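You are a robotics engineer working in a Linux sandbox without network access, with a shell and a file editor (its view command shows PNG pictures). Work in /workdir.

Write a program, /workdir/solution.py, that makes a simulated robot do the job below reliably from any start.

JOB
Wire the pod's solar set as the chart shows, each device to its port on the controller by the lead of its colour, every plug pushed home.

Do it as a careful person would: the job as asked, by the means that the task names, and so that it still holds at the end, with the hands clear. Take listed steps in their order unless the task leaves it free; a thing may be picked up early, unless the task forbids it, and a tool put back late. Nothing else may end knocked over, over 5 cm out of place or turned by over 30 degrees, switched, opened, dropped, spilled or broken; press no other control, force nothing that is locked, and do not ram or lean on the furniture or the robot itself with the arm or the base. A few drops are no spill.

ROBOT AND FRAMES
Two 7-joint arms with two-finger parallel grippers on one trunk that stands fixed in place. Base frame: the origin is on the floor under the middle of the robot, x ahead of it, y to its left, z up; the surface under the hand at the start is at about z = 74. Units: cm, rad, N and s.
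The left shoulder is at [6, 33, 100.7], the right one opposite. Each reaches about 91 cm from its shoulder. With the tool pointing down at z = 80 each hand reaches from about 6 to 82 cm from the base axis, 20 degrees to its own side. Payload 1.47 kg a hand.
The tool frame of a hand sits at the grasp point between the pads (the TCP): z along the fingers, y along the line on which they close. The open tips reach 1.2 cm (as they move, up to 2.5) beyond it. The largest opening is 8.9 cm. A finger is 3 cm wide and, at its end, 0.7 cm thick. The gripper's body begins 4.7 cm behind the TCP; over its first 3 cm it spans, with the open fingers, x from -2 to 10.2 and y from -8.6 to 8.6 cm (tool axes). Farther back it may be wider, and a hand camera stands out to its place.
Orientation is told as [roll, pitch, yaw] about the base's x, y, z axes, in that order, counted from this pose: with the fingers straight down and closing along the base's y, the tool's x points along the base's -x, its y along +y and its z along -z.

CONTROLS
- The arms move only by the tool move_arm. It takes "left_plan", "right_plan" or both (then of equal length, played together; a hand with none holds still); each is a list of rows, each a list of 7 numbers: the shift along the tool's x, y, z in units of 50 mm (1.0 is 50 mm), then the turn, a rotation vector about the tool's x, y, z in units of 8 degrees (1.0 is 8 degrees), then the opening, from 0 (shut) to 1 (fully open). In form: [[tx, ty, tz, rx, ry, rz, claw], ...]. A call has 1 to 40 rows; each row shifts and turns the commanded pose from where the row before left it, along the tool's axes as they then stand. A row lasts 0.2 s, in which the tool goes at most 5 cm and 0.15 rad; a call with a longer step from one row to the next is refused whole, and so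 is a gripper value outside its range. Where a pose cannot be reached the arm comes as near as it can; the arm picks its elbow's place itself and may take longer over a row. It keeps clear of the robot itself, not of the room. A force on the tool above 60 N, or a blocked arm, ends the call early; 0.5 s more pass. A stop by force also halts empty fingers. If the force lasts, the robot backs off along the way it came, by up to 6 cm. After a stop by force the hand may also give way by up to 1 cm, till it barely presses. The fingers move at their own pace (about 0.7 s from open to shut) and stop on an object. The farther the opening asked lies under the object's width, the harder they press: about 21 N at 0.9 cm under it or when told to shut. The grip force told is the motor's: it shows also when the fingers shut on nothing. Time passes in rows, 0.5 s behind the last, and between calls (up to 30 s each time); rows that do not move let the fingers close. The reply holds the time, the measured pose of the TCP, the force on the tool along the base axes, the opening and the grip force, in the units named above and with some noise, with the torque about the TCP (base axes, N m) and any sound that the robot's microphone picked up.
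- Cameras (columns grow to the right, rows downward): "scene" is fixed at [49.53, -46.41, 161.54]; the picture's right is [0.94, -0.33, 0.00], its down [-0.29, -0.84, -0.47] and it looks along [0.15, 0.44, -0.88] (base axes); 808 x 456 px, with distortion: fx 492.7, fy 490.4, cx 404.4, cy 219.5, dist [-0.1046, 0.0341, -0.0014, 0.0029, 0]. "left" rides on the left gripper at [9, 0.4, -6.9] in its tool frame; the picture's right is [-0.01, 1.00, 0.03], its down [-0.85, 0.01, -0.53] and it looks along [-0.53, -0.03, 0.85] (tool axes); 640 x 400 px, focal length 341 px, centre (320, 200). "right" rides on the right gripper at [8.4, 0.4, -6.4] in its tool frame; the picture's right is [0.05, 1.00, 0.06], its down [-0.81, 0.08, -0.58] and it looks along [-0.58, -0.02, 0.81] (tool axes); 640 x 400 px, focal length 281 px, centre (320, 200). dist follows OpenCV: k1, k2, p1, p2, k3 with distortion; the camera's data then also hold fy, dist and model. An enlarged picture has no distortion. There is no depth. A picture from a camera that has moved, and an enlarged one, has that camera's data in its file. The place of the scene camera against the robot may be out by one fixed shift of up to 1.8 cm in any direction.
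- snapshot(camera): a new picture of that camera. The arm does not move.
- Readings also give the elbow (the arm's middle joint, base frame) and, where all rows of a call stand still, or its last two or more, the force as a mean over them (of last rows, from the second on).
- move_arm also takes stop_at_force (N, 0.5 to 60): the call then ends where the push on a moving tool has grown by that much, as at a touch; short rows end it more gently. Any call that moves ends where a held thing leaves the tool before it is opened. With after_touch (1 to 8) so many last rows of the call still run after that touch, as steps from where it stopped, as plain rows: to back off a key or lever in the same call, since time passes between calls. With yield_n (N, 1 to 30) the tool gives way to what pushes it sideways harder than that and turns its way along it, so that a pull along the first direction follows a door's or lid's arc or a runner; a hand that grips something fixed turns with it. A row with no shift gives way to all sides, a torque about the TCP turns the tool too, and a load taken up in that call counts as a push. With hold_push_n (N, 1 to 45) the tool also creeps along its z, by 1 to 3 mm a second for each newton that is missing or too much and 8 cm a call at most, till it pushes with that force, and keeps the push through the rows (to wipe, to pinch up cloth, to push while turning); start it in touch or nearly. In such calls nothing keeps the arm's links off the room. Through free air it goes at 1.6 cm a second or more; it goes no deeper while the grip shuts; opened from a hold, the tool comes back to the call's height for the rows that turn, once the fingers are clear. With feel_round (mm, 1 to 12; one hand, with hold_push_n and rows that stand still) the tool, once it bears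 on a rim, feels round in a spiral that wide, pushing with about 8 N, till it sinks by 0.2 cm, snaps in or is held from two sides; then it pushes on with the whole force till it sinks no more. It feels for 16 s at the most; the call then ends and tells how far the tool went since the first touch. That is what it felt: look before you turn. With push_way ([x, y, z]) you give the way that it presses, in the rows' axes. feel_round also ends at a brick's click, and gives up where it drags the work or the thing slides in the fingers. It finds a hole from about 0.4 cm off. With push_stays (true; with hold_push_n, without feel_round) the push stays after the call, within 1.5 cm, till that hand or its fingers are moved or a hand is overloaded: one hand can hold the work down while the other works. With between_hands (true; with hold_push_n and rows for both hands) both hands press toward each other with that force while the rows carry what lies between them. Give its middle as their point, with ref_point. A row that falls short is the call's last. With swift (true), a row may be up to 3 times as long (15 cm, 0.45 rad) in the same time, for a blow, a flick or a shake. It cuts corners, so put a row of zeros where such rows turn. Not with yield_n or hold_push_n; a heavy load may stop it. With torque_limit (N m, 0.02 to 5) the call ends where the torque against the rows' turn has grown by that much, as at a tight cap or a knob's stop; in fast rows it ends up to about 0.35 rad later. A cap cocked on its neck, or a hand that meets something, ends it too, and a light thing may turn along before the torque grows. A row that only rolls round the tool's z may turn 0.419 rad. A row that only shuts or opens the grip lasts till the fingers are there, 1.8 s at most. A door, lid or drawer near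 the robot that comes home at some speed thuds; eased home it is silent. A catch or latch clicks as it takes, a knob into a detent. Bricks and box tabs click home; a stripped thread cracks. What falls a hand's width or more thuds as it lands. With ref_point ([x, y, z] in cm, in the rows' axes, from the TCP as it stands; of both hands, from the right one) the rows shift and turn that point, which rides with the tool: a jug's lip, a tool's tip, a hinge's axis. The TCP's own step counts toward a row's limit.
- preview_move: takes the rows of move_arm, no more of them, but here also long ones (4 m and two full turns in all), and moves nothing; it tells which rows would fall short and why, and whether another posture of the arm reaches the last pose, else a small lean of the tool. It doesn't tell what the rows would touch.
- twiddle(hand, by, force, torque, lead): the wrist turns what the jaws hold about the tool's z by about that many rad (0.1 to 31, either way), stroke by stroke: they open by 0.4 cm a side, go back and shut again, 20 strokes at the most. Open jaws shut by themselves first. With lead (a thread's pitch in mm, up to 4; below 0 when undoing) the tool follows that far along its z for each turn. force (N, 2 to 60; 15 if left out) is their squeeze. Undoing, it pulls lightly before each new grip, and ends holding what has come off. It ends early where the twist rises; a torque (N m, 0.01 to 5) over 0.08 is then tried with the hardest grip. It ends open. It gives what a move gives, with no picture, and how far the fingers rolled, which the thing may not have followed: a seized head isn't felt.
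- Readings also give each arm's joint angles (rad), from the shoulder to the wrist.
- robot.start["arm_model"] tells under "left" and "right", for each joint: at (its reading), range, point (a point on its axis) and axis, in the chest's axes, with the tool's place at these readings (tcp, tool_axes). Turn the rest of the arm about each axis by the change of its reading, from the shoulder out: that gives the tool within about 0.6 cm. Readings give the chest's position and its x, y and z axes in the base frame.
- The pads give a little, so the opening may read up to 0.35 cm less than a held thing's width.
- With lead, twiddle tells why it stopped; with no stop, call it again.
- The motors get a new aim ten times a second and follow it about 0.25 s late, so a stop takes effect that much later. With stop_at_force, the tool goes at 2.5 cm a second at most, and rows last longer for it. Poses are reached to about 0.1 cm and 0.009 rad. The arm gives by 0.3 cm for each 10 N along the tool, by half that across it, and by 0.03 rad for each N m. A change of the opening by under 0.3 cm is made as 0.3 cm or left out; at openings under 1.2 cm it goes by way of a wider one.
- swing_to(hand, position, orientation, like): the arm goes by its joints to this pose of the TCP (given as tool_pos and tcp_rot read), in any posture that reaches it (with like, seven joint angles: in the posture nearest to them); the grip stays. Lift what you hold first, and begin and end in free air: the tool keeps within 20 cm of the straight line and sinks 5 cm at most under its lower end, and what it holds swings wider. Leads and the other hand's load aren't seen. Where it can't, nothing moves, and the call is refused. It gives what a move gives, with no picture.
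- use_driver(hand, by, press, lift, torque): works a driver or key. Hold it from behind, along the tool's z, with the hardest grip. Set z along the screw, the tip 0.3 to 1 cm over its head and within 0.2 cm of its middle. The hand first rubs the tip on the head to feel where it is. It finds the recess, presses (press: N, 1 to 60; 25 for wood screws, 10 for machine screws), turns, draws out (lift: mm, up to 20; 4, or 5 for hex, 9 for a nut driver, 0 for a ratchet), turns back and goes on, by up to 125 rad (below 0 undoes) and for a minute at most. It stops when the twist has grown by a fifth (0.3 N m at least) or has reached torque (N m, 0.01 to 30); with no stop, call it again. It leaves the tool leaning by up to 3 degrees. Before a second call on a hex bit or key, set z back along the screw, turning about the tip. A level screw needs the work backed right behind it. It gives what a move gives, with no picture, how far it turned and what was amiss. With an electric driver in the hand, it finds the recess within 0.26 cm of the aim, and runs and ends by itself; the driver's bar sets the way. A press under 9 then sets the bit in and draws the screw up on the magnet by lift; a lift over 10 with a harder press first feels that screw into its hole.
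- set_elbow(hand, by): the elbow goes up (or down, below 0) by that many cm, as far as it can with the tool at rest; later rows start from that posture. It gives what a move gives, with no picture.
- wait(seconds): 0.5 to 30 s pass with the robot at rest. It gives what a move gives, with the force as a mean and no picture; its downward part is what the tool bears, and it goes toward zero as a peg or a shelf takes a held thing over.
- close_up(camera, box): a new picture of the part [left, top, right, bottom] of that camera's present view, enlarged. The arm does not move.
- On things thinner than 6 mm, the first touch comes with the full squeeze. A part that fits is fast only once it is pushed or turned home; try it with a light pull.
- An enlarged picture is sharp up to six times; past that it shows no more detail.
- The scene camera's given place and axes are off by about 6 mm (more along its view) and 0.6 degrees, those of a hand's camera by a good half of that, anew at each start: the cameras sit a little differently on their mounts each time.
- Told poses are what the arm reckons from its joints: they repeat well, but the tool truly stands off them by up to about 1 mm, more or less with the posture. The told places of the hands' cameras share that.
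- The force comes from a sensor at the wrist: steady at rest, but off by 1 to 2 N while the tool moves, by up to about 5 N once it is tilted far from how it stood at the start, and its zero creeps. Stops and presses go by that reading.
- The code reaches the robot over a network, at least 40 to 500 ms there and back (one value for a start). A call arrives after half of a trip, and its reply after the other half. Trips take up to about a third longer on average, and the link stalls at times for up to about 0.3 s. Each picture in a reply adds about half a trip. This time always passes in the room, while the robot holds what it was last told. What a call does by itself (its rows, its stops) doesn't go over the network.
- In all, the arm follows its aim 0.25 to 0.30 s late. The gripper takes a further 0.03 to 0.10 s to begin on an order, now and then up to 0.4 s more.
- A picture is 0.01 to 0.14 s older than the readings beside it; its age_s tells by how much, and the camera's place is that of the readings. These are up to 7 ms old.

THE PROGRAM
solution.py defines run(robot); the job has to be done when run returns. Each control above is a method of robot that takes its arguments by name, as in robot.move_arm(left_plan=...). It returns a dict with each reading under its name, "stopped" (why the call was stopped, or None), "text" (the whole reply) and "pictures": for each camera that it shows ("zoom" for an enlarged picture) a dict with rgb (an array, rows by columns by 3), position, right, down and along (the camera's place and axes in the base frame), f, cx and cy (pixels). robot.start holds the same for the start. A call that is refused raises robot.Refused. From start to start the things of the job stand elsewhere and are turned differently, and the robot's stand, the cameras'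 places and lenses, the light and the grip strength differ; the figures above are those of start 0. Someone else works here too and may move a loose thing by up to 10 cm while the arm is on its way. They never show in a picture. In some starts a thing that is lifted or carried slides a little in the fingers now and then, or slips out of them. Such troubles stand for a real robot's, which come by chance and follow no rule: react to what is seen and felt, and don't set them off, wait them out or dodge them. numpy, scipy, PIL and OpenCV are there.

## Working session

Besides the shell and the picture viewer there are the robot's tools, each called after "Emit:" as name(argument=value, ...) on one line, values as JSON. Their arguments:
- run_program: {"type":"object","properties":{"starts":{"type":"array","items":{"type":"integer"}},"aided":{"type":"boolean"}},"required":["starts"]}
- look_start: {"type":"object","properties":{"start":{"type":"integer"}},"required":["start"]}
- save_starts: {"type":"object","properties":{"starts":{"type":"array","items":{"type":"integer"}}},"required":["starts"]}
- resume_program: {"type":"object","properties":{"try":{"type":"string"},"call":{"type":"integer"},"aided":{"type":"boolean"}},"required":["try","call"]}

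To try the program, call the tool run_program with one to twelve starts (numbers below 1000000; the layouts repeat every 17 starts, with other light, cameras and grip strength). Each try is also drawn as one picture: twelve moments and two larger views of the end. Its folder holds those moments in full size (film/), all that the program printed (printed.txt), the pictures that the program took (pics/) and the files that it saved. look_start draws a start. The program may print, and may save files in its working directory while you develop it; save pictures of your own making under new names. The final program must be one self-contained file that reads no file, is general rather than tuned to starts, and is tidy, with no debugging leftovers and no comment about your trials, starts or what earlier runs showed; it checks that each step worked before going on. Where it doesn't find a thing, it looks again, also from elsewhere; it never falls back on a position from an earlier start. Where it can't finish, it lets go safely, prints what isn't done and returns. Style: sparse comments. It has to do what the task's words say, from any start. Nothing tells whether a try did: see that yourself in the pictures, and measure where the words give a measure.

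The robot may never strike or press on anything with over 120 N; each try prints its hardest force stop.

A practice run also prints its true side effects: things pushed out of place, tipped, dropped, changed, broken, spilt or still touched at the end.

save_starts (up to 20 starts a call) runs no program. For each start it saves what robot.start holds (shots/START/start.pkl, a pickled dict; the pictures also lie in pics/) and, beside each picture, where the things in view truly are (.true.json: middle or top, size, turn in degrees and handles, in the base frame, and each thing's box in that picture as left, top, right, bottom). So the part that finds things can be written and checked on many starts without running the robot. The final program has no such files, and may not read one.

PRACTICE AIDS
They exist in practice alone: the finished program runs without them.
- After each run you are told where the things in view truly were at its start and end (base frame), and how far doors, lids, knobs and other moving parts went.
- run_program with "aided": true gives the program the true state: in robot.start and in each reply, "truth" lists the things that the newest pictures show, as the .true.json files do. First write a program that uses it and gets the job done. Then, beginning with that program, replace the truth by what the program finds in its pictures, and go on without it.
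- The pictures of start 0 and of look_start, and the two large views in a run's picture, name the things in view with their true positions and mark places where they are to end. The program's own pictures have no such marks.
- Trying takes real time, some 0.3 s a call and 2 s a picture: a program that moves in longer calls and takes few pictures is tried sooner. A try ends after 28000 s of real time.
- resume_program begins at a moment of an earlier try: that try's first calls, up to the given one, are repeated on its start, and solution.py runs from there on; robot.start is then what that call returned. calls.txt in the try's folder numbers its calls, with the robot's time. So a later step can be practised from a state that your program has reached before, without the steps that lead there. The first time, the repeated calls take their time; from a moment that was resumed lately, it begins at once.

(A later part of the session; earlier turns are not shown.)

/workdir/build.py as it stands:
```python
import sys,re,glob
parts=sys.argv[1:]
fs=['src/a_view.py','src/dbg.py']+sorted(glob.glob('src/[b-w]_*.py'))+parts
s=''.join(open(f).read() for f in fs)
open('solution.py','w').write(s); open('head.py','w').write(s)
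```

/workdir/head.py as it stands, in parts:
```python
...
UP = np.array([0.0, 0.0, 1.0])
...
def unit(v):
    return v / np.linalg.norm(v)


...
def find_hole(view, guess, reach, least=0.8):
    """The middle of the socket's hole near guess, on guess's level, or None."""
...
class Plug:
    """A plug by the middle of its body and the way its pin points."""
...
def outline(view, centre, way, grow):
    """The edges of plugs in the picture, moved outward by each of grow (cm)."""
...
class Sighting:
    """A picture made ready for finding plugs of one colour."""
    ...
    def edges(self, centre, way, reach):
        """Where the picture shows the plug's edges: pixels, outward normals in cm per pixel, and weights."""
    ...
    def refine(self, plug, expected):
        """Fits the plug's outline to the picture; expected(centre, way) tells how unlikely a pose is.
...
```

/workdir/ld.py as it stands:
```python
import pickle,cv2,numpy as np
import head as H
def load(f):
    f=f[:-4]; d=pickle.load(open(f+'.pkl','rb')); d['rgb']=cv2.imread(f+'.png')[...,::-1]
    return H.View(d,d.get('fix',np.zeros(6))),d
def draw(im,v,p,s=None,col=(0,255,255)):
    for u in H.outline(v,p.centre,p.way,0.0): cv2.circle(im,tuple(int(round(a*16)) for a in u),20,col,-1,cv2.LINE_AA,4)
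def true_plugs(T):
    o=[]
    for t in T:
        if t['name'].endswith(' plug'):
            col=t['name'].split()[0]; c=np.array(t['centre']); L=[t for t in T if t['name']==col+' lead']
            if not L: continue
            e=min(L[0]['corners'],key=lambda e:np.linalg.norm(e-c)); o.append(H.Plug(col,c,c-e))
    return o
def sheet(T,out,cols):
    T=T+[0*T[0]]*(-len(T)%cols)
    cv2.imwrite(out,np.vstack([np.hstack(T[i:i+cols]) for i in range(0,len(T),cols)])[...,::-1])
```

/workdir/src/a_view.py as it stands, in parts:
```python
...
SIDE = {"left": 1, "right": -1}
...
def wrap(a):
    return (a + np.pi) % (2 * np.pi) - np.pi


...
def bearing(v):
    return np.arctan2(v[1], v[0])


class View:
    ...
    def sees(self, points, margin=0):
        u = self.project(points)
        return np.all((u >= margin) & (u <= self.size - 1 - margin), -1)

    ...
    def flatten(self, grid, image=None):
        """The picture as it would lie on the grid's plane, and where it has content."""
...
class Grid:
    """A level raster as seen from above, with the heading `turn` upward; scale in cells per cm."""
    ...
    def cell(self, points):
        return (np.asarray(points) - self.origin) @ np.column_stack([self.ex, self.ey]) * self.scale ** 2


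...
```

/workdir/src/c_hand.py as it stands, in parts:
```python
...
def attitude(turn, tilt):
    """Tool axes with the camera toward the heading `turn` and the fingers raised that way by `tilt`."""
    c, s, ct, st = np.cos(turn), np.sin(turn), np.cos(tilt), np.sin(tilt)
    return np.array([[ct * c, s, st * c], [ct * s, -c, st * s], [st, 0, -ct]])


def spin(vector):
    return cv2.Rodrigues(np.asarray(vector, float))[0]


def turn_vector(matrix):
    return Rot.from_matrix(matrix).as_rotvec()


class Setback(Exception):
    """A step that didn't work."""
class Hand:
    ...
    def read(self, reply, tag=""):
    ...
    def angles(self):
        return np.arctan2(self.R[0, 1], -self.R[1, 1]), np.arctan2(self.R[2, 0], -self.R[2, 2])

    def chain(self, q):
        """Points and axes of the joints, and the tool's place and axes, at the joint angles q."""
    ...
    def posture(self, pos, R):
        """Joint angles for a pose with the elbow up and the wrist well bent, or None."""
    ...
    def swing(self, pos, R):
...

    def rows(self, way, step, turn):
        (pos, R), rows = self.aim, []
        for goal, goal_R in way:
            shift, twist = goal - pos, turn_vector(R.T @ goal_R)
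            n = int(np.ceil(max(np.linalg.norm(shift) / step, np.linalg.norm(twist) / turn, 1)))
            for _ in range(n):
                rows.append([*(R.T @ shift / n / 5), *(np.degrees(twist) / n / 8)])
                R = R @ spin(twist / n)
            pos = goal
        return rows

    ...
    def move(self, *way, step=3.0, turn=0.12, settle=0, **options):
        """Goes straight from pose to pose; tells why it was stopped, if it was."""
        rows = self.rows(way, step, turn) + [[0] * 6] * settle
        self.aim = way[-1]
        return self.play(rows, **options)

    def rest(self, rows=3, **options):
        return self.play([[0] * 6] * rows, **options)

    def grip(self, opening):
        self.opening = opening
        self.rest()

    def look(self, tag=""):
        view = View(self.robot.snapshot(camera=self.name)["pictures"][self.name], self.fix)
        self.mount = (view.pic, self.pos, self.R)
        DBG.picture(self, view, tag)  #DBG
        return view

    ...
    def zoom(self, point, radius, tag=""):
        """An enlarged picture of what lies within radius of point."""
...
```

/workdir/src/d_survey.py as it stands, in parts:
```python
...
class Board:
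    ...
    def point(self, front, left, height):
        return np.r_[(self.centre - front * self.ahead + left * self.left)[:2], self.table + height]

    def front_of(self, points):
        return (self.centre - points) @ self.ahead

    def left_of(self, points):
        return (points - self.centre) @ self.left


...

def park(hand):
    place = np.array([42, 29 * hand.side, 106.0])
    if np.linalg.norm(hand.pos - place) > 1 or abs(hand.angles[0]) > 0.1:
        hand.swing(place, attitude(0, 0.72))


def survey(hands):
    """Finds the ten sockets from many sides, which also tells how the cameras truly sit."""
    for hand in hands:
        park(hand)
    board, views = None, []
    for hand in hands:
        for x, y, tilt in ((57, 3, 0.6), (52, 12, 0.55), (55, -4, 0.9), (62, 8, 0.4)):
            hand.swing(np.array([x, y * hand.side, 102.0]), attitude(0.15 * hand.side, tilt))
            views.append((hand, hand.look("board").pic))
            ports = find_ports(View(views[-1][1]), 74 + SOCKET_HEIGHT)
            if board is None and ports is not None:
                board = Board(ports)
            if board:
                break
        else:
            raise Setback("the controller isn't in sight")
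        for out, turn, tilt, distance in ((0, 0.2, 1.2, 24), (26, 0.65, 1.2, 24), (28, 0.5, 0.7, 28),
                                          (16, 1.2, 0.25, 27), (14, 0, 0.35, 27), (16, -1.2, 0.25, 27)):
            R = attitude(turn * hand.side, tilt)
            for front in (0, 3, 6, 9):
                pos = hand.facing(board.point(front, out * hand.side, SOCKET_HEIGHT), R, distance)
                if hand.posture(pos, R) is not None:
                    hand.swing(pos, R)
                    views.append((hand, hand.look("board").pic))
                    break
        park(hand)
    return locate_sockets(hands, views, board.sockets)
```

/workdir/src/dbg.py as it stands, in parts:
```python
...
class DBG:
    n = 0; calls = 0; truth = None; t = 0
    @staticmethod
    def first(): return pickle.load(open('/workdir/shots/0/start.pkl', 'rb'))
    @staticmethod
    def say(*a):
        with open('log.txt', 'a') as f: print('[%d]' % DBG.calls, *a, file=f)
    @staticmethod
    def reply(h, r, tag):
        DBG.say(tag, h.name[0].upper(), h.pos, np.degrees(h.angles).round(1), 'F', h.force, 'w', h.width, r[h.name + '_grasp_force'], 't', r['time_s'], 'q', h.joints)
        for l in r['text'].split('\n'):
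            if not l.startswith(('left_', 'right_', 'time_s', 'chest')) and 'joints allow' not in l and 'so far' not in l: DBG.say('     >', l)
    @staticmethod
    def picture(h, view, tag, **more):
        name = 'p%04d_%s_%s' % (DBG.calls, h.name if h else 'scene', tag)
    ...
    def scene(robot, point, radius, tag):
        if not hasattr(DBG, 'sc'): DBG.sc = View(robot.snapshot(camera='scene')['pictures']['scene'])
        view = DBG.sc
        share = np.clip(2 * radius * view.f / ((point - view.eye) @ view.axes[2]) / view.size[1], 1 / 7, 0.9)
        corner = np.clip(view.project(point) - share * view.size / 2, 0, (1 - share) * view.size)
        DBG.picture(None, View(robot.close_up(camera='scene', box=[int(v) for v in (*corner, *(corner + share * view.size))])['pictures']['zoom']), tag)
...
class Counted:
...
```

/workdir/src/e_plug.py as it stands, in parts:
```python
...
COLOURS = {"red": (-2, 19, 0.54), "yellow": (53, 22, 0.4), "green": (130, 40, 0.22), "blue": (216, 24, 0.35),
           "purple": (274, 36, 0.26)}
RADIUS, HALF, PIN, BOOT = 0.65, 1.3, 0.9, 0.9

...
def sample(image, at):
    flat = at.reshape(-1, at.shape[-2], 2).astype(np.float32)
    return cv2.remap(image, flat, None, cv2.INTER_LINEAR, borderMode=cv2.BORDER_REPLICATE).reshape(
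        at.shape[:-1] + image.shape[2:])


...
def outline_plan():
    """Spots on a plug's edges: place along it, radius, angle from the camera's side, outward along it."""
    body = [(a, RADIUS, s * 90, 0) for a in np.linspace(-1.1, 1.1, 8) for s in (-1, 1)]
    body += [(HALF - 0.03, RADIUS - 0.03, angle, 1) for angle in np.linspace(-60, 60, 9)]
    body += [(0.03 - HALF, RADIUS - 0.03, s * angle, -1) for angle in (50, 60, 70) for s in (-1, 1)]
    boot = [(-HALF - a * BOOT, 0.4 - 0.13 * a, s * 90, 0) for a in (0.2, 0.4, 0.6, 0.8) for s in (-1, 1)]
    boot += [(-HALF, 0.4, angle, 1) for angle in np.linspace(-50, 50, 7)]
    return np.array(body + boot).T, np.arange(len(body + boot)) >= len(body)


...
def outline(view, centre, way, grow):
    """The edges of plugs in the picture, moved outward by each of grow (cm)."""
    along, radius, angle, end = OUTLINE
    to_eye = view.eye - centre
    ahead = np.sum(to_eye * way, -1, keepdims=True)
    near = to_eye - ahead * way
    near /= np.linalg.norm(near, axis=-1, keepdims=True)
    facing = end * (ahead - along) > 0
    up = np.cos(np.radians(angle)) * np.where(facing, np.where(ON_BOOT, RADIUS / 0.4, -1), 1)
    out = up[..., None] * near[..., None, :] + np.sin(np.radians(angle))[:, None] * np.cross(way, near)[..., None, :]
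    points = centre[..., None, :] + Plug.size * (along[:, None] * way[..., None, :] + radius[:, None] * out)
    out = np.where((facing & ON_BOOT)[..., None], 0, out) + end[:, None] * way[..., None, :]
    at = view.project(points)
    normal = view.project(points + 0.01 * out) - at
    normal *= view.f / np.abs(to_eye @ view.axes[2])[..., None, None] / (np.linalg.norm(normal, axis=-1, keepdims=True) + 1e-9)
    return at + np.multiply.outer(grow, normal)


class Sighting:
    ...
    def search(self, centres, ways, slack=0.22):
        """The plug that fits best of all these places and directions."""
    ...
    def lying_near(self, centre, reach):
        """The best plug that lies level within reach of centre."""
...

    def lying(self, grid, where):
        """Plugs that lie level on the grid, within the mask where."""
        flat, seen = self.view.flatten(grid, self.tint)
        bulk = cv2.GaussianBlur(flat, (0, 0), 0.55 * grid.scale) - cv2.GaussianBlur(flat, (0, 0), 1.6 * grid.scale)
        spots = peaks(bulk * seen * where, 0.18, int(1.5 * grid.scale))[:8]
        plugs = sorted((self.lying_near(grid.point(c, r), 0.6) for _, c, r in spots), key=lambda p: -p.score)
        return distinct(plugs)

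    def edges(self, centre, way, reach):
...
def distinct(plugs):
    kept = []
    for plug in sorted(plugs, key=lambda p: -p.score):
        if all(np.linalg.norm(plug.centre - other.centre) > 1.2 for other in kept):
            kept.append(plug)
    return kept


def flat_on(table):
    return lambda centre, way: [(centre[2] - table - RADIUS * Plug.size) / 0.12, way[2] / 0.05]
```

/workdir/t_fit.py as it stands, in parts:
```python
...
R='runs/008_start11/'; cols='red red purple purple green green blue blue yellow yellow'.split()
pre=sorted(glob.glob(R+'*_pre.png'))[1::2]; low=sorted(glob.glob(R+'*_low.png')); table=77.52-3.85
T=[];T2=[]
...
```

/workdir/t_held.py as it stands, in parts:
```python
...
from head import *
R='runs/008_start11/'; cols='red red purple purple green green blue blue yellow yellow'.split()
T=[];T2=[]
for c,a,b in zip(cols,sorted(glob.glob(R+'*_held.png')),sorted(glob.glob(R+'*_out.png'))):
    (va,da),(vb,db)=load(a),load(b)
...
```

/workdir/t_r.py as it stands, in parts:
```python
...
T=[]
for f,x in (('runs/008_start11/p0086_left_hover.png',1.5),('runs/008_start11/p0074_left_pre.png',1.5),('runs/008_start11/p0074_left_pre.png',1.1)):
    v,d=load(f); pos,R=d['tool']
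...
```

View /workdir/v/a.png

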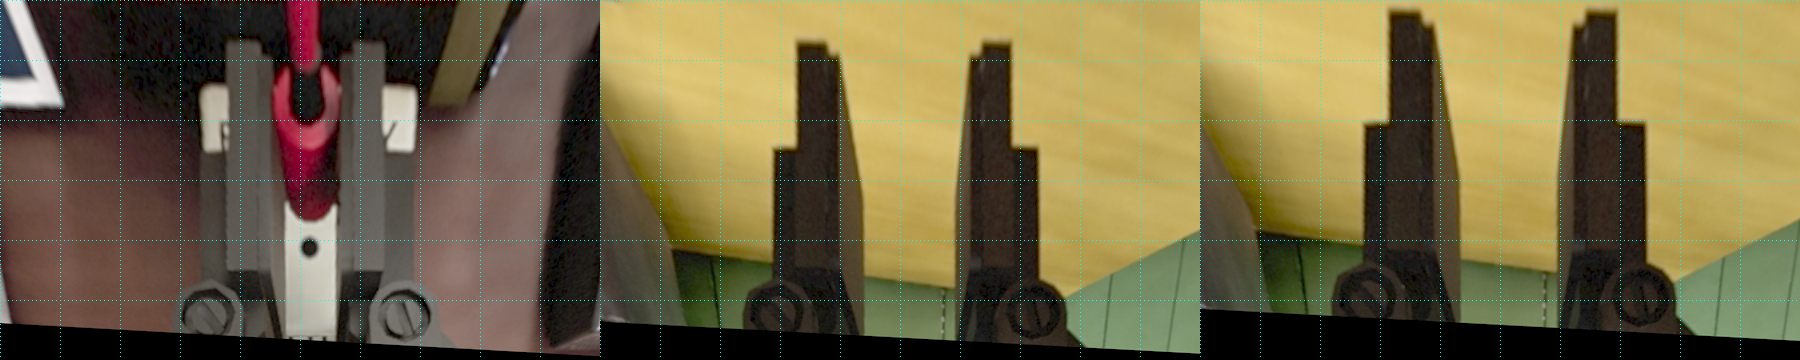

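```bash
cd /workdir
cat > t_dim.py <<'E'
from ld import *; import glob,time
from head import *
R='runs/008_start11/'; cols='red red purple purple green green blue blue yellow yellow'.split(); table=77.52-3.82; Plug.size=1.005
G={'side':slice(0,16),'front':slice(16,25),'rear':slice(25,31),'bside':slice(31,39),'bbase':slice(39,46)}
for tag,F in (('pre',sorted(glob.glob(R+'*_pre.png'))[1::2]),('low',sorted(glob.glob(R+'*_low.png'))),('held',sorted(glob.glob(R+'*_held.png'))),('out',sorted(glob.glob(R+'*_out.png')))):
    A=[];P=[]
    for i,(c,f) in enumerate(zip(cols,F)):
        if i==7: continue
        v,d=load(f); tp=min([p for p in true_plugs(d['truth']) if p.colour==c],key=lambda p:np.linalg.norm(p.centre-d['tool'][0]))
        s=Sighting(v,c,tag=='held'); up=tag in('held','out'); ray=unit(tp.centre-v.eye); tp.way=-UP if up else unit(tp.way*[1,1,0]+0.03*UP)
        q0=s.refine(tp,lambda c,w:[(c-tp.centre)@ray/.01]); P.append((q0.way-tp.way)@np.cross(d['tool'][1][:,1],tp.way))
        q=s.refine(q0,lambda c,w:np.r_[(c-tp.centre)@ray/.01,(w-tp.way)@np.cross(d['tool'][1][:,1],tp.way)/.001])
        at,n,w=s.edges(q.centre,q.way,.1); A.append(-np.sum((outline(v,q.centre,q.way,0.)-at)*n,1))
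    A=np.median(A,0); print(tag,{k:round(float(A[g].mean()),3) for k,g in G.items()},np.array(P))
E
python3 t_dim.py
```

```text
pre {'side': 0.0, 'front': 0.017, 'rear': -0.003, 'bside': -0.03, 'bbase': -0.03} [-0.04 -0.05 -0.04 -0.06 -0.04 -0.02 -0.04 -0.04 -0.07]
low {'side': 0.004, 'front': 0.011, 'rear': -0.007, 'bside': -0.03, 'bbase': -0.02} [-0.02 -0.02 -0.02 -0.04 -0.01 -0.01 -0.01 -0.02 -0.03]
held {'side': -0.023, 'front': 0.04, 'rear': -0.007, 'bside': -0.035, 'bbase': -0.031} [-0.05 -0.03 -0.04 -0.08 -0.1  -0.04 -0.04 -0.05 -0.04]
out {'side': -0.016, 'front': 0.034, 'rear': 0.0, 'bside': -0.04, 'bbase': -0.041} [-0.05 -0.05 -0.02 -0.06 -0.04 -0.04 -0.01 -0.06 -0.05]
```

```bash
cd /workdir; python3 - <<'E'
s=open('src/e_plug.py').read()
s=s.replace('(HALF - 0.03, RADIUS - 0.03, angle, 1)','(HALF - 0.015, RADIUS - 0.02, angle, 1)').replace('0.4 - 0.13 * a','COLLAR - 0.12 * a').replace('(-HALF, 0.4, angle, 1)','(-HALF, COLLAR, angle, 1)').replace('RADIUS / 0.4','RADIUS / COLLAR')
s=s.replace('RADIUS, HALF, PIN, BOOT = 0.65, 1.3, 0.9, 0.9','''# A plug: its body's radius and half length, the lengths of its pin and black boot, and the boot's largest radius.
RADIUS, HALF, PIN, BOOT, COLLAR = 0.65, 1.3, 0.9, 0.9, 0.365''')
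s=s.replace('def lying(self, grid, where):','def lying(self, grid):').replace('on the grid, within the mask where.','on the grid, the clearest first.').replace('bulk * seen * where','bulk * seen')
s=s.replace('''        plugs = sorted((self.lying_near(grid.point(c, r), 0.6) for _, c, r in spots), key=lambda p: -p.score)
        return distinct(plugs)
''','''        return distinct([self.lying_near(grid.point(c, r), 0.6) for _, c, r in spots])
''')
s=s[:s.index('def flat_on')]+'''def lying_plug(view, colour, near, reach):
    """The plug that lies on the table within reach of near, which is as high as its middle; or None."""
    sighting, fits = Sighting(view, colour), []
    for rough in sighting.lying(Grid(near, reach, reach, 4))[:3]:
        for start in (rough, sighting.search([rough.centre], [-rough.way])):
            fits.append(sighting.refine(start, lambda centre, way: [(centre[2] - near[2]) / 0.12, way[2] / 0.05]))
            fits[-1].score = (fits[-1].score + start.score) / 2
    return max(fits, key=lambda plug: plug.score, default=None)


def held_plug(view, guess, across):
    """The plug between the fingers, which close along across."""
    sighting, ray = Sighting(view, guess.colour, shaded=True), unit(guess.centre - view.eye)
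    slides = [a * np.cross(ray, across) + b * across for a in np.linspace(-0.9, 0.9, 25) for b in (-0.15, 0, 0.15)]
    rough = sighting.search(guess.centre + slides, [spin(across * a) @ guess.way for a in np.linspace(-0.3, 0.3, 13)], 0.15)
    return sighting.refine(rough, lambda centre, way: np.r_[(centre - guess.centre) @ ray / 0.02, way @ across / 0.05])


def standing_plug(view, colour, socket):
    """The plug that stands in a socket."""
    sighting = Sighting(view, colour)
    sideways = unit(np.cross(socket - view.eye, UP))
    places = [(HALF * Plug.size + a) * UP + b * sideways for a in np.linspace(-0.3, 1, 14) for b in np.linspace(-0.3, 0.3, 5)]
    rough = sighting.search(socket + places, [unit(a * sideways - UP) for a in (-0.1, 0, 0.1)], 0.15)

    def expected(centre, way):
        off = centre + way * (socket[2] - centre[2]) / way[2] - socket
        return np.r_[off @ np.cross(sideways, UP) / 0.01, off @ sideways / 0.15, way[:2] / 0.05]

    return sighting.refine(rough, expected)
'''
open('src/e_plug.py','w').write(s)

s=open('src/c_hand.py').read()
s=s.replace('''    def rows(self, way, step, turn):''','''    def travel(self, pos, R, halvings=2):
        """Swings there, in parts where one swing would stray from the straight line."""
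        like = self.posture(pos, R)
        if like is not None and halvings:
            middle = (self.pos + pos) / 2
            _, _, strayed, middle_R = self.chain((self.joints + like) / 2)
            if np.linalg.norm(strayed - middle) > 3 and self.posture(middle, middle_R) is not None:
                self.travel(middle, middle_R, halvings - 1)
                return self.travel(pos, R, halvings - 1)
        self.swing(pos, R)

    def rows(self, way, step, turn):''')
open('src/c_hand.py','w').write(s)

s=open('src/d_survey.py').read()
a=s.index('def park'); b=s.index('def survey')
s=s[:a]+'''def park(hand, board=None):
    """Takes the hand out of the other's way, to where its camera overlooks its half of the table."""
    x, y = (42, 0) if board is None else (np.clip(board.centre[0] - 29, 38, 44), board.centre[1] / 2)
    place = np.array([x, y + 27 * hand.side, 107.0])
    if np.linalg.norm(hand.pos - place) > 1 or abs(hand.angles[0]) > 0.1:
        hand.travel(place, attitude(0, 0.7), 0 if hand.pos[2] > 96 else 1)


'''+s[b:]
open('src/d_survey.py','w').write(s)
E
cat > src/g_moves.py <<'E'


# A plug is taken from above with the fingers leaning toward its pin. With the pin turned down, the hand then
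# reaches in from the front, just clear of the table.
LEAN = np.radians(15)
TIP = 2.46
CORNER = np.array([-1.5, 0, TIP])
PIN_IN_HAND = np.array([-2.55, 0, 3.04])
OPEN = 2.1
CABLE = 0.45
BOX_FRONT, PLATE_FRONT, PLATE_HEIGHT = 2.25, 3.2, 0.8


def level(v):
    return unit(v * [1, 1, 0])


def grasp_pose(board, plug):
    way = level(plug.way)
    R = attitude(bearing(-way), -LEAN)
    corner = plug.along(HALF) - 0.22 * way
    corner[2] = board.table + 3 * np.sin(LEAN)
    return corner - R @ CORNER, R


def can_stoop(hand, pos, R):
    return all(hand.posture(pos + height * UP, R) is not None for height in (0, 11))


def stage(pos, R):
    """Where the hand waits in front of a socket that it serves from that pose."""
    return pos - 10 * level(R[:, 2]) + 5 * UP, R


def socket_pose(hand, board, k):
    """The pose that puts a held pin on the socket's mouth, turned outward till the wrist is at ease; or None."""
    for out in np.radians(np.arange(0, 46, 5)):
        R = attitude(board.turn + out * hand.side, np.pi / 2 - LEAN)
        pos = board.sockets[k] - R @ PIN_IN_HAND
        postures = hand.posture(pos - UP, R), hand.posture(*stage(pos, R))
        if all(q is not None and q[4] > -2.6 and q[6] < 2.88 for q in postures):
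            return pos, R
    return None


class Clutter:
    """How high things lie round a plug."""

    def __init__(self, board, views, plug, grid):
        self.board, self.grid = board, grid
        points = grid.points()
        self.heights, self.others = np.zeros(grid.shape, np.float32), np.zeros(grid.shape, bool)
        self.seen = np.any([view.sees(points) for view in views], 0)
        for view in views:
            for colour in COLOURS:
                sighting = Sighting(view, colour)
                flat, seen = view.flatten(grid, sighting.tint)
                lead = seen & (flat > (0.8 if colour == "yellow" else 0.4))
                if colour == plug.colour:
                    lead &= ~plug.covers(points, 0.25)
                else:
                    self.others |= lead
                self.heights[lead & (self.heights == 0)] = CABLE
                for other in sighting.lying(grid):
                    if other.score > 0.55 and np.linalg.norm(other.centre - plug.centre) > 0.9:
                        self.heights[other.covers(points, 0.05)] = 2 * RADIUS
                        self.others |= other.covers(points, 0.4)
        self.heights[board.front_of(points) < PLATE_FRONT] = PLATE_HEIGHT

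    def under_fingers(self, pos, R, opening):
        """How far things would reach up into the fingertips at that pose, spot by spot."""
        spots = [(x, side * (opening / 2 + y), TIP) for x in np.linspace(-1.6, 1.6, 17)
                 for y in np.linspace(-0.15, 0.85, 6) for side in (-1, 1)]
        spots = pos + spots @ R.T
        heights = sample(self.heights, self.grid.cell(spots))
        return np.clip(heights - np.maximum(spots[:, 2] - self.board.table, 0), 0, None)


def touch_down(hand, pos, R, force=3):
    """Lowers the hand to pos or till it touches; tells how far above pos it ended."""
    stopped = hand.move((pos, R), step=0.1, stop_at_force=force)
    above = hand.pos[2] - pos[2]
    if stopped:
        hand.move((hand.pos + 0.08 * UP, R))
    return above


def grasp(hand, board, plug):
    """Takes the plug for plugging in, and tells how it lies in the hand's frame."""
    pos, R = grasp_pose(board, plug)
    hand.opening = OPEN
    hand.go((pos + 6 * UP, R), (pos + 1.6 * UP, R), step=2)
    above = touch_down(hand, pos - 0.5 * UP, R) - 0.5
    DBG.say("TOUCH", above)  #DBG
    if above > 0.3:
        raise Setback("something lies under the fingers")
    hand.grip(0)
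    if abs(hand.width - 2 * RADIUS * Plug.size) > 0.15:
        hand.grip(OPEN)
        raise Setback("the fingers didn't close on the plug alone")
    return Plug(plug.colour, hand.R.T @ (plug.centre - hand.pos) * [1, 0, 1], hand.R.T @ plug.way * [1, 0, 1])


def pinches(hand, board, plug, clutter):
    """Ways to pinch a plug from above, the freest first: pose, opening, and the place along the plug."""
    way, ways = level(plug.way), []
    along = np.sign(way @ board.left) * board.left
    cramped = board.front_of(plug.centre) < 6.5
    for direction in [way] + [along] * int(cramped and way @ along > 0.9):
        for shift in (0, -1, 1, -1.9, 1.9, -3, 3):
            opening = 1.9 * Plug.size if abs(shift) < 2.5 else 1.3
            for back in (1, -1):
                R = spin(-0.26 * cramped * (direction @ board.left) * direction) @ attitude(bearing(-back * direction), 0)
                tips = np.r_[plug.centre[:2], board.table + RADIUS] + shift * direction + 0.15 * R[:, 2]
                corners = tips + [(x, y * (opening / 2 + 0.7), 0) for x in (-1.5, 1.5) for y in (-1, 1)] @ R.T
                squeeze = max(0, BOX_FRONT * board.size - board.front_of(corners).min())
                pos = tips - squeeze * board.ahead - TIP * R[:, 2]
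                cost = 10 * clutter.under_fingers(pos, R, opening).mean() + 2 * squeeze + 0.15 * abs(shift)
                cost += 0.5 * (back < 0) + (abs(shift) > 2.5) * (1.5 if cramped else 0.2) + 3 * (1 - direction @ way)
                ways.append((cost, pos, R, opening))
    return (option[1:] for option in sorted(ways, key=lambda option: option[0]) if can_stoop(hand, *option[1:3]))


def pinch(hand, board, pos, R, opening):
    hand.opening = opening
    away = -board.ahead * np.clip(5.8 - board.front_of(pos + TIP * R[:, 2]), 0, 2)
    if np.linalg.norm(turn_vector(hand.R.T @ R)) > 1:
        hand.travel(pos + 11 * UP, R)
    hand.go((pos + 0.4 * away + 6 * UP, R), (pos + 0.4 * away + 1.5 * UP, R), (pos + 1.3 * UP, R), step=1.5)
    above = touch_down(hand, pos, R, 6 if away.any() else 4)
    DBG.say("PINCH", above, away); DBG.scene(hand.robot, pos, 6, "pinch"); hand.look("pinch")  #DBG
    if away.any():
        hand.move((hand.aim[0] + 0.08 * UP, R), (hand.aim[0] + 0.08 * UP + away, R), step=0.4)
        touch_down(hand, pos + away, R, 4)
    hand.grip(0)
    if hand.width < 0.3:
        raise Setback("the fingers closed on nothing")


def lay_down(hand, pos, R):
    hand.move((pos + 1.2 * UP, R), step=2)
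    touch_down(hand, pos, R)
    hand.grip(OPEN + 0.3)
    hand.move((pos + 11 * UP, R))


def press(hand, R, unloaded, limit):
    """Pushes straight down till the plug snaps in and is borne firmly; tells whether it snapped."""
    start, snapped = hand.pos, "snap" in hand.text
    # The arm gives forward under the load, so the aim goes back as it goes down.
    down = -UP - 0.35 * level(R[:, 2])
    for _ in range(14):
        sideways = (start - hand.pos) * [1, 1, 0]
        stopped = hand.move((hand.aim[0] + sideways + 0.35 * down, R @ hand.R.T @ hand.aim[1]), step=0.12, settle=2)
        DBG.say("   PRESS", hand.pos - start, hand.force - unloaded)  #DBG
        load = (hand.force - unloaded)[2]
        if stopped or load > limit or (snapped and load > 10) or start[2] - hand.pos[2] > 1.3:
            break
        snapped |= "snap" in hand.text
    snapped |= "snap" in hand.text
    hand.move((hand.pos, hand.R), step=0.5, settle=2)
    return snapped


def insert(hand, pos, R):
    """Lowers the pin from the pose pos, where it is at the socket's mouth, and pushes it in."""
    hand.go((pos + UP, R), (pos + 0.4 * UP, R), step=0.5, settle=3)
    unloaded = hand.force
    hand.go((pos + (pos - hand.pos) * [1, 1, 0] - 0.4 * UP, R), step=0.15, settle=2)
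    DBG.say("   CONTACT", hand.pos - pos, hand.force - unloaded)  #DBG
    hand.go((hand.aim[0] + (hand.force - unloaded) * [0.04, 0.04, 0] - 0.15 * UP, R), settle=2)
    DBG.say("   EASED", hand.pos - pos, hand.force - unloaded)  #DBG
    return press(hand, R, unloaded, 26)


def press_on_shoulder(hand, socket, plug, R):
    """Shuts the fingers round the boot of a plug that stands proud, and pushes on its body."""
    pos = plug.along(-HALF) + 0.3 * UP - R @ [-1.5, 0, 1.8]
    hand.opening = OPEN
    hand.go((pos - 4 * level(R[:, 2]), R), (pos, R), step=1.5)
    hand.grip(0)
    unloaded = hand.force
    hand.go((pos + (socket - plug.along(-HALF)) * [1, 1, 0], R))
    return press(hand, R, unloaded, 45)


def let_go(hand, pos, R):
    """Leaves the plug in its socket and backs off to where the camera sees it."""
    hand.grip(OPEN + 0.2)
    hand.move((hand.aim[0] - 2 * R[:, 2], R), (pos - 6 * R[:, 2] - 0.8 * UP, R), step=1.5)
E
cat > src/w_job.py <<'E'


WIRING = {"red": (6, 0), "yellow": (5, 1), "blue": (2, 8), "green": (3, 9), "purple": (4, 7)}


class Job:
    def __init__(self, robot):
        self.hands = [Hand(robot, name) for name in SIDE]
        self.board, self.wiring, self.home, self.overviews = None, {}, set(), []

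    def work(self):
        for hand in self.hands:
            hand.grip(OPEN)
        self.board = survey(self.hands)
        pickle.dump(self.board.sockets, open("sockets.pkl", "wb"))  #DBG
        Plug.size = self.board.size
        self.wiring = WIRING
        spans = {colour: np.ptp(self.board.left_of(self.board.sockets[list(ends)])) for colour, ends in self.wiring.items()}
        # Short leads first, since long ones sag over the sockets between their ends.
        for colour in sorted(spans, key=spans.get):
            self.wire(colour)

    def wire(self, colour):
        ends, failures = self.wiring[colour], 0
        for _ in range(8):
            open_ends = [k for k in ends if k not in self.home]
            if not open_ends:
                return
            try:
                plug, k = self.next_end(self.loose_plugs(colour, len(open_ends)), open_ends)
                self.connect(plug, k, [self.board.sockets[j] for j in ends if j in self.home], failures)
                failures = 0
            except Setback as setback:
                print(colour, setback); DBG.say("SETBACK", setback); DBG.scene(self.hands[0].robot, self.board.point(8, 0, 5), 32, "setback")  #DBG
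                failures += 1
            self.clear_hands()

    def table_grid(self):
        return Grid(self.board.point(20, 0, RADIUS * Plug.size), 56, 17.5, 4, self.board.turn)

    def loose_plugs(self, colour, wanted):
        """The plugs of that colour on the table, seen from the parked hands and, if need be, from elsewhere."""
        self.clear_hands()
        self.overviews = [hand.look("park") for hand in self.hands]
        found = self.examine(colour, zip(self.hands, self.overviews), wanted, [])
        for front, out, turn, tilt in ((20, 8, 0, 0.55), (13, 30, 0.3, 0.45), (24, 16, -0.5, 0.25)):
            for hand in self.hands:
                pose = self.board.point(front, out * hand.side, 30), attitude(turn * hand.side, tilt)
                if sum(plug.score > 0.68 for plug in found) < wanted and hand.posture(*pose) is not None:
                    hand.swing(*pose)
                    found = self.examine(colour, [(hand, hand.look("more"))], wanted, found)
                    park(hand, self.board)
        return [plug for plug in found if plug.score > 0.55][:wanted]

    def examine(self, colour, views, wanted, found):
        hints = [(plug, hand) for hand, view in views for plug in Sighting(view, colour).lying(self.table_grid())]
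        for hint, hand in sorted(hints, key=lambda pair: -pair[0].score)[:6]:
            sure = [plug for plug in found if plug.score > 0.68]
            if len(sure) < wanted and hint.score > 0.28 and all(np.linalg.norm(p.centre - hint.centre) > 2.5 for p in sure):
                plug = lying_plug(hand.zoom(hint.centre, 4.5, "z" + colour), colour, hint.centre, 3)
                DBG.say("HINT", colour, hint.centre, "%.2f" % hint.score, plug and "%.2f" % plug.score)  #DBG
                found = distinct(found + [plug]) if plug else found
        return found

    def next_end(self, plugs, ends):
        """Pairs plugs and sockets from left to right, and picks the end that draws the lead along."""
        board = self.board
        if not plugs:
            raise Setback("no loose plug is in sight")
        ends = sorted(ends, key=lambda k: board.left_of(board.sockets[k]))
        if len(plugs) == 1:
            return plugs[0], ends[-1 if plugs[0].way @ board.left > 0 else 0]
        plugs = sorted(plugs, key=lambda plug: board.left_of(plug.centre))
        first = max((0, 1), key=lambda i: np.linalg.norm(board.sockets[ends[i]] - plugs[1 - i].centre))
        return plugs[first], ends[first]

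    def hand_for(self, plug, k):
        """The hand that can best take the plug to socket k, or None."""
        options = []
        for hand in self.hands:
            pose = socket_pose(hand, self.board, k)
            across = -hand.side * (np.array([plug.centre[1], self.board.sockets[k][1]]) - self.board.centre[1] / 2)
            if pose and across.max() < 16 and can_stoop(hand, *grasp_pose(self.board, plug)):
                options.append((across.sum() + 60 * abs(bearing(pose[1][:, 2]) - self.board.turn), hand))
        return min(options, key=lambda option: option[0], default=(0, None))[1]

    def look_closely(self, hand, plug):
        """Brings the hand over the plug and finds it anew, with what lies round it."""
        pos, R = grasp_pose(self.board, plug)
        for R in (R, attitude(bearing(plug.way), -LEAN), attitude(0, 0)):
            if hand.posture(pos + 11 * UP, R) is not None:
                break
        hand.travel(pos + 11 * UP, R, 1)
        near = np.r_[plug.centre[:2], self.board.table + RADIUS * Plug.size]
        view = hand.zoom(near, 4.2, "pre" + plug.colour)
        plug = lying_plug(view, plug.colour, near, 3)
        if plug is None or plug.score < 0.55:
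            raise Setback("the plug isn't where it was")
        DBG.say("CLOSE", plug.colour, plug.centre, plug.way, "%.2f" % plug.score, "front %.1f" % self.board.front_of(plug.centre)); DBG.plug(hand, plug.colour)  #DBG
        return plug, Clutter(self.board, [view], plug, Grid(np.r_[plug.centre[:2], near[2]], 6, 6, 8))

    def connect(self, plug, k, anchors, failures):
        board = self.board
        for tugs in range(4):
            chosen = self.hand_for(plug, k)
            hand = chosen or self.hands[int(plug.centre[1] < board.centre[1] / 2)]
            park(self.hands[hand is self.hands[0]], board)
            plug, clutter = self.look_closely(hand, plug)
            pos, R = grasp_pose(board, plug)
            crowded = np.sum(clutter.under_fingers(pos + 0.1 * UP, R, OPEN) > 0.08) > 2
            outlying = abs(board.left_of(plug.along(10))) > 44
            DBG.say("PLAN", hand.name, k, "chosen", bool(chosen), "crowded", crowded, "outlying", outlying, "failures", failures)  #DBG
            if chosen and can_stoop(hand, pos, R) and not outlying and (tugs > 1 or not crowded) and (tugs or failures < 2):
                return self.plug_in(hand, grasp(hand, board, plug), k)
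            plug = self.tug(hand, plug, clutter, anchors, None if chosen else board.sockets[k], failures)
        raise Setback("the plug won't lie where it can be taken")

    def free_spot(self, plug, way, anchors, toward):
        board, grid = self.board, self.table_grid()
        clutter, points = Clutter(board, self.overviews, plug, grid), grid.points()
        room = (ndimage.distance_transform_edt(~clutter.others & clutter.seen) / grid.scale).astype(np.float32)
        room = np.min([sample(room, grid.cell(points + a * way)) for a in (-1.5, 0, 1.5)], 0)
        moved = np.linalg.norm(points - plug.centre, axis=2)
        front = board.front_of(points)
        cost = 0.07 * moved - 0.03 * (points - plug.centre) @ level(plug.way) - np.minimum(room, 3.3)
        excesses = [8 - front, front - 23, np.abs(board.left_of(points + 10 * way)) - 41, 2.5 - moved]
        excesses += [np.linalg.norm(points - anchor, axis=2) - 30 for anchor in anchors]
        if toward is not None:
            excesses.append((np.abs(board.left_of(points) - board.left_of(toward) / 2) - 18) / 3)
        cost += np.clip(excesses, 0, None).sum(0)
        return points[np.unravel_index(cost.argmin(), cost.shape)]

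    def tug(self, hand, plug, clutter, anchors, toward, failures):
        """Moves a plug that can't be taken as it lies to a free spot."""
        board = self.board
        options = list(islice(pinches(hand, board, plug, clutter), 3))
        if not options:
            raise Setback("the plug is out of reach")
        pos, R, opening = options[failures % len(options)]
        turn = 0.0
        if plug.way @ board.ahead > 0.7:
            turn = 0.7 * wrap(bearing(np.sign(plug.way @ board.left) * board.left) - bearing(plug.way))
        swivel = spin(turn * UP)
        spot = self.free_spot(plug, swivel @ level(plug.way), anchors, toward)
        DBG.say("TUG", R.T @ (plug.centre - pos), opening, spot - plug.centre)  #DBG
        pinch(hand, board, pos, R, opening)
        end = np.r_[(spot + swivel @ (pos - plug.centre))[:2], pos[2]]
        hand.go((hand.aim[0] + 3 * UP, R), (end + 3 * UP, swivel @ R), step=1.5)
        lay_down(hand, end, swivel @ R)
        return Plug(plug.colour, spot, swivel @ level(plug.way))

    def plug_in(self, hand, gripped, k):
        board, socket, colour = self.board, self.board.sockets[k], gripped.colour
        origin, origin_R = hand.aim
        pos, R = socket_pose(hand, board, k)
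        lifted = origin + 10 * UP - board.ahead * max(0, 13 - board.front_of(origin))
        DBG.plug(hand, colour); DBG.colour = colour  #DBG
        hand.go((origin + 4 * UP, origin_R), (lifted, origin_R), step=1.5)
        hand.travel(*stage(pos, R))
        hand.go((pos + 2 * UP, R), step=1.5, settle=2)
        guess = Plug(colour, hand.pos + hand.R @ gripped.centre, hand.R @ gripped.way)
        view = hand.zoom(guess.along(0.6), 2.4, "held" + colour)
        plug, hole = held_plug(view, guess, hand.R[:, 1]), find_hole(view, socket, 0.4, 0.7)
        DBG.say("HELD %.2f" % plug.score, gripped.centre, hand.R.T @ (plug.centre - guess.centre), hand.R.T @ (plug.way + UP), "hole", hole if hole is None else hole - socket); DBG.plug(hand, colour); hand.look("hover")  #DBG
        if plug.score < 0.55 or np.linalg.norm(plug.centre - guess.centre) > 0.4 or plug.way[2] > -0.98:
            hand.go(stage(pos, R), step=1.5)
            hand.travel(lifted, origin_R)
            lay_down(hand, lifted - 10 * UP, origin_R)
            raise Setback("the plug sits badly in the fingers")
        mouth = socket if hole is None else hole
        snapped = insert(hand, mouth - R @ hand.R.T @ (plug.along(HALF + PIN) - hand.pos), R)
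        DBG.colour = None  #DBG
        let_go(hand, pos, R)
        self.make_sure(hand, colour, k)
        DBG.say("DONE", colour, k, snapped); DBG.scene(hand.robot, board.point(8, 0, 5), 32, "done")  #DBG

    def make_sure(self, hand, colour, k):
        """Looks whether the plug is home, and pushes it again while it stands proud."""
        socket = self.board.sockets[k]
        pos, R = socket_pose(hand, self.board, k)
        for pushes in range(3):
            plug = standing_plug(hand.zoom(socket + 1.5 * UP, 3, "out" + colour), colour, socket)
            gap = plug.centre[2] - socket[2] - HALF * Plug.size
            DBG.say("STAND %.2f gap %.2f" % (plug.score, gap), plug.way); DBG.plug(hand, colour)  #DBG
            if plug.score > 0.6 and gap < 0.28:
                return self.home.add(k)
            if plug.score < 0.6 or pushes == 2:
                raise Setback("the plug didn't go home")
            press_on_shoulder(hand, socket, plug, R)
            let_go(hand, pos, R)

    def clear_hands(self):
        for hand in self.hands:
            if hand.opening < OPEN:
                hand.grip(OPEN)
            if self.board and hand.pos[2] < self.board.table + 13:
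                back = max(0, (15 if hand.angles[1] > 1 else 7) - self.board.front_of(hand.pos))
                way = level(hand.R[:, 2]) if hand.angles[1] > 1 else self.board.ahead
                hand.move((np.r_[(hand.pos - back * way)[:2], self.board.table + 13.5], hand.aim[1]))
            park(hand, self.board)


def run(robot):
    robot = Counted(robot)  #DBG
    job = Job(robot)
    job.work()
    print(sorted(job.home))
    DBG.scene(robot, job.board.point(5, 0, 5), 30, "end")  #DBG
E
python3 - <<'E'
s=open('/workdir/src/c_hand.py').read()
s=s.replace('''    def rest(self''','''    def go(self, *way, **options):
        """A move that has to get there."""
        stopped = self.move(*way, **options)
        if stopped or np.linalg.norm(self.pos - way[-1][0]) > 1.5:
            raise Setback(f"the {self.name} hand didn't get there: {stopped}")

    def rest(self''')
open('/workdir/src/c_hand.py','w').write(s)
s=open('/workdir/src/a_view.py').read()
s='from itertools import islice\n\n'+s
open('/workdir/src/a_view.py','w').write(s)
s=open('/workdir/src/dbg.py').read()
s=s.replace("truth = None; t = 0","truth = None; t = 0; colour = None").replace("DBG.say('     >', l)\n","DBG.say('     >', l)\n        if DBG.colour and h.opening == 0: DBG.plug(h, DBG.colour)\n")
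open('/workdir/src/dbg.py','w').write(s)
E
python3 build.py && python3 -c "import head" && python3 t_dim.py
```

```text
pre {'side': -0.001, 'front': 0.002, 'rear': -0.007, 'bside': -0.002, 'bbase': -0.006} [-0.01 -0.01 -0.01 -0.02 -0.    0.01 -0.01 -0.01 -0.03]
low {'side': 0.004, 'front': -0.007, 'rear': -0.002, 'bside': 0.0, 'bbase': 0.003} [ 0.01  0.01  0.01 -0.02  0.01  0.02  0.01 -0.   -0.  ]
held {'side': -0.025, 'front': 0.022, 'rear': 0.002, 'bside': -0.001, 'bbase': -0.011} [-0.03 -0.01 -0.01 -0.06 -0.07 -0.02 -0.02 -0.03 -0.02]
out {'side': -0.016, 'front': 0.017, 'rear': 0.0, 'bside': -0.01, 'bbase': -0.013} [-0.02 -0.02  0.   -0.03 -0.02 -0.02  0.02 -0.04 -0.02]
```

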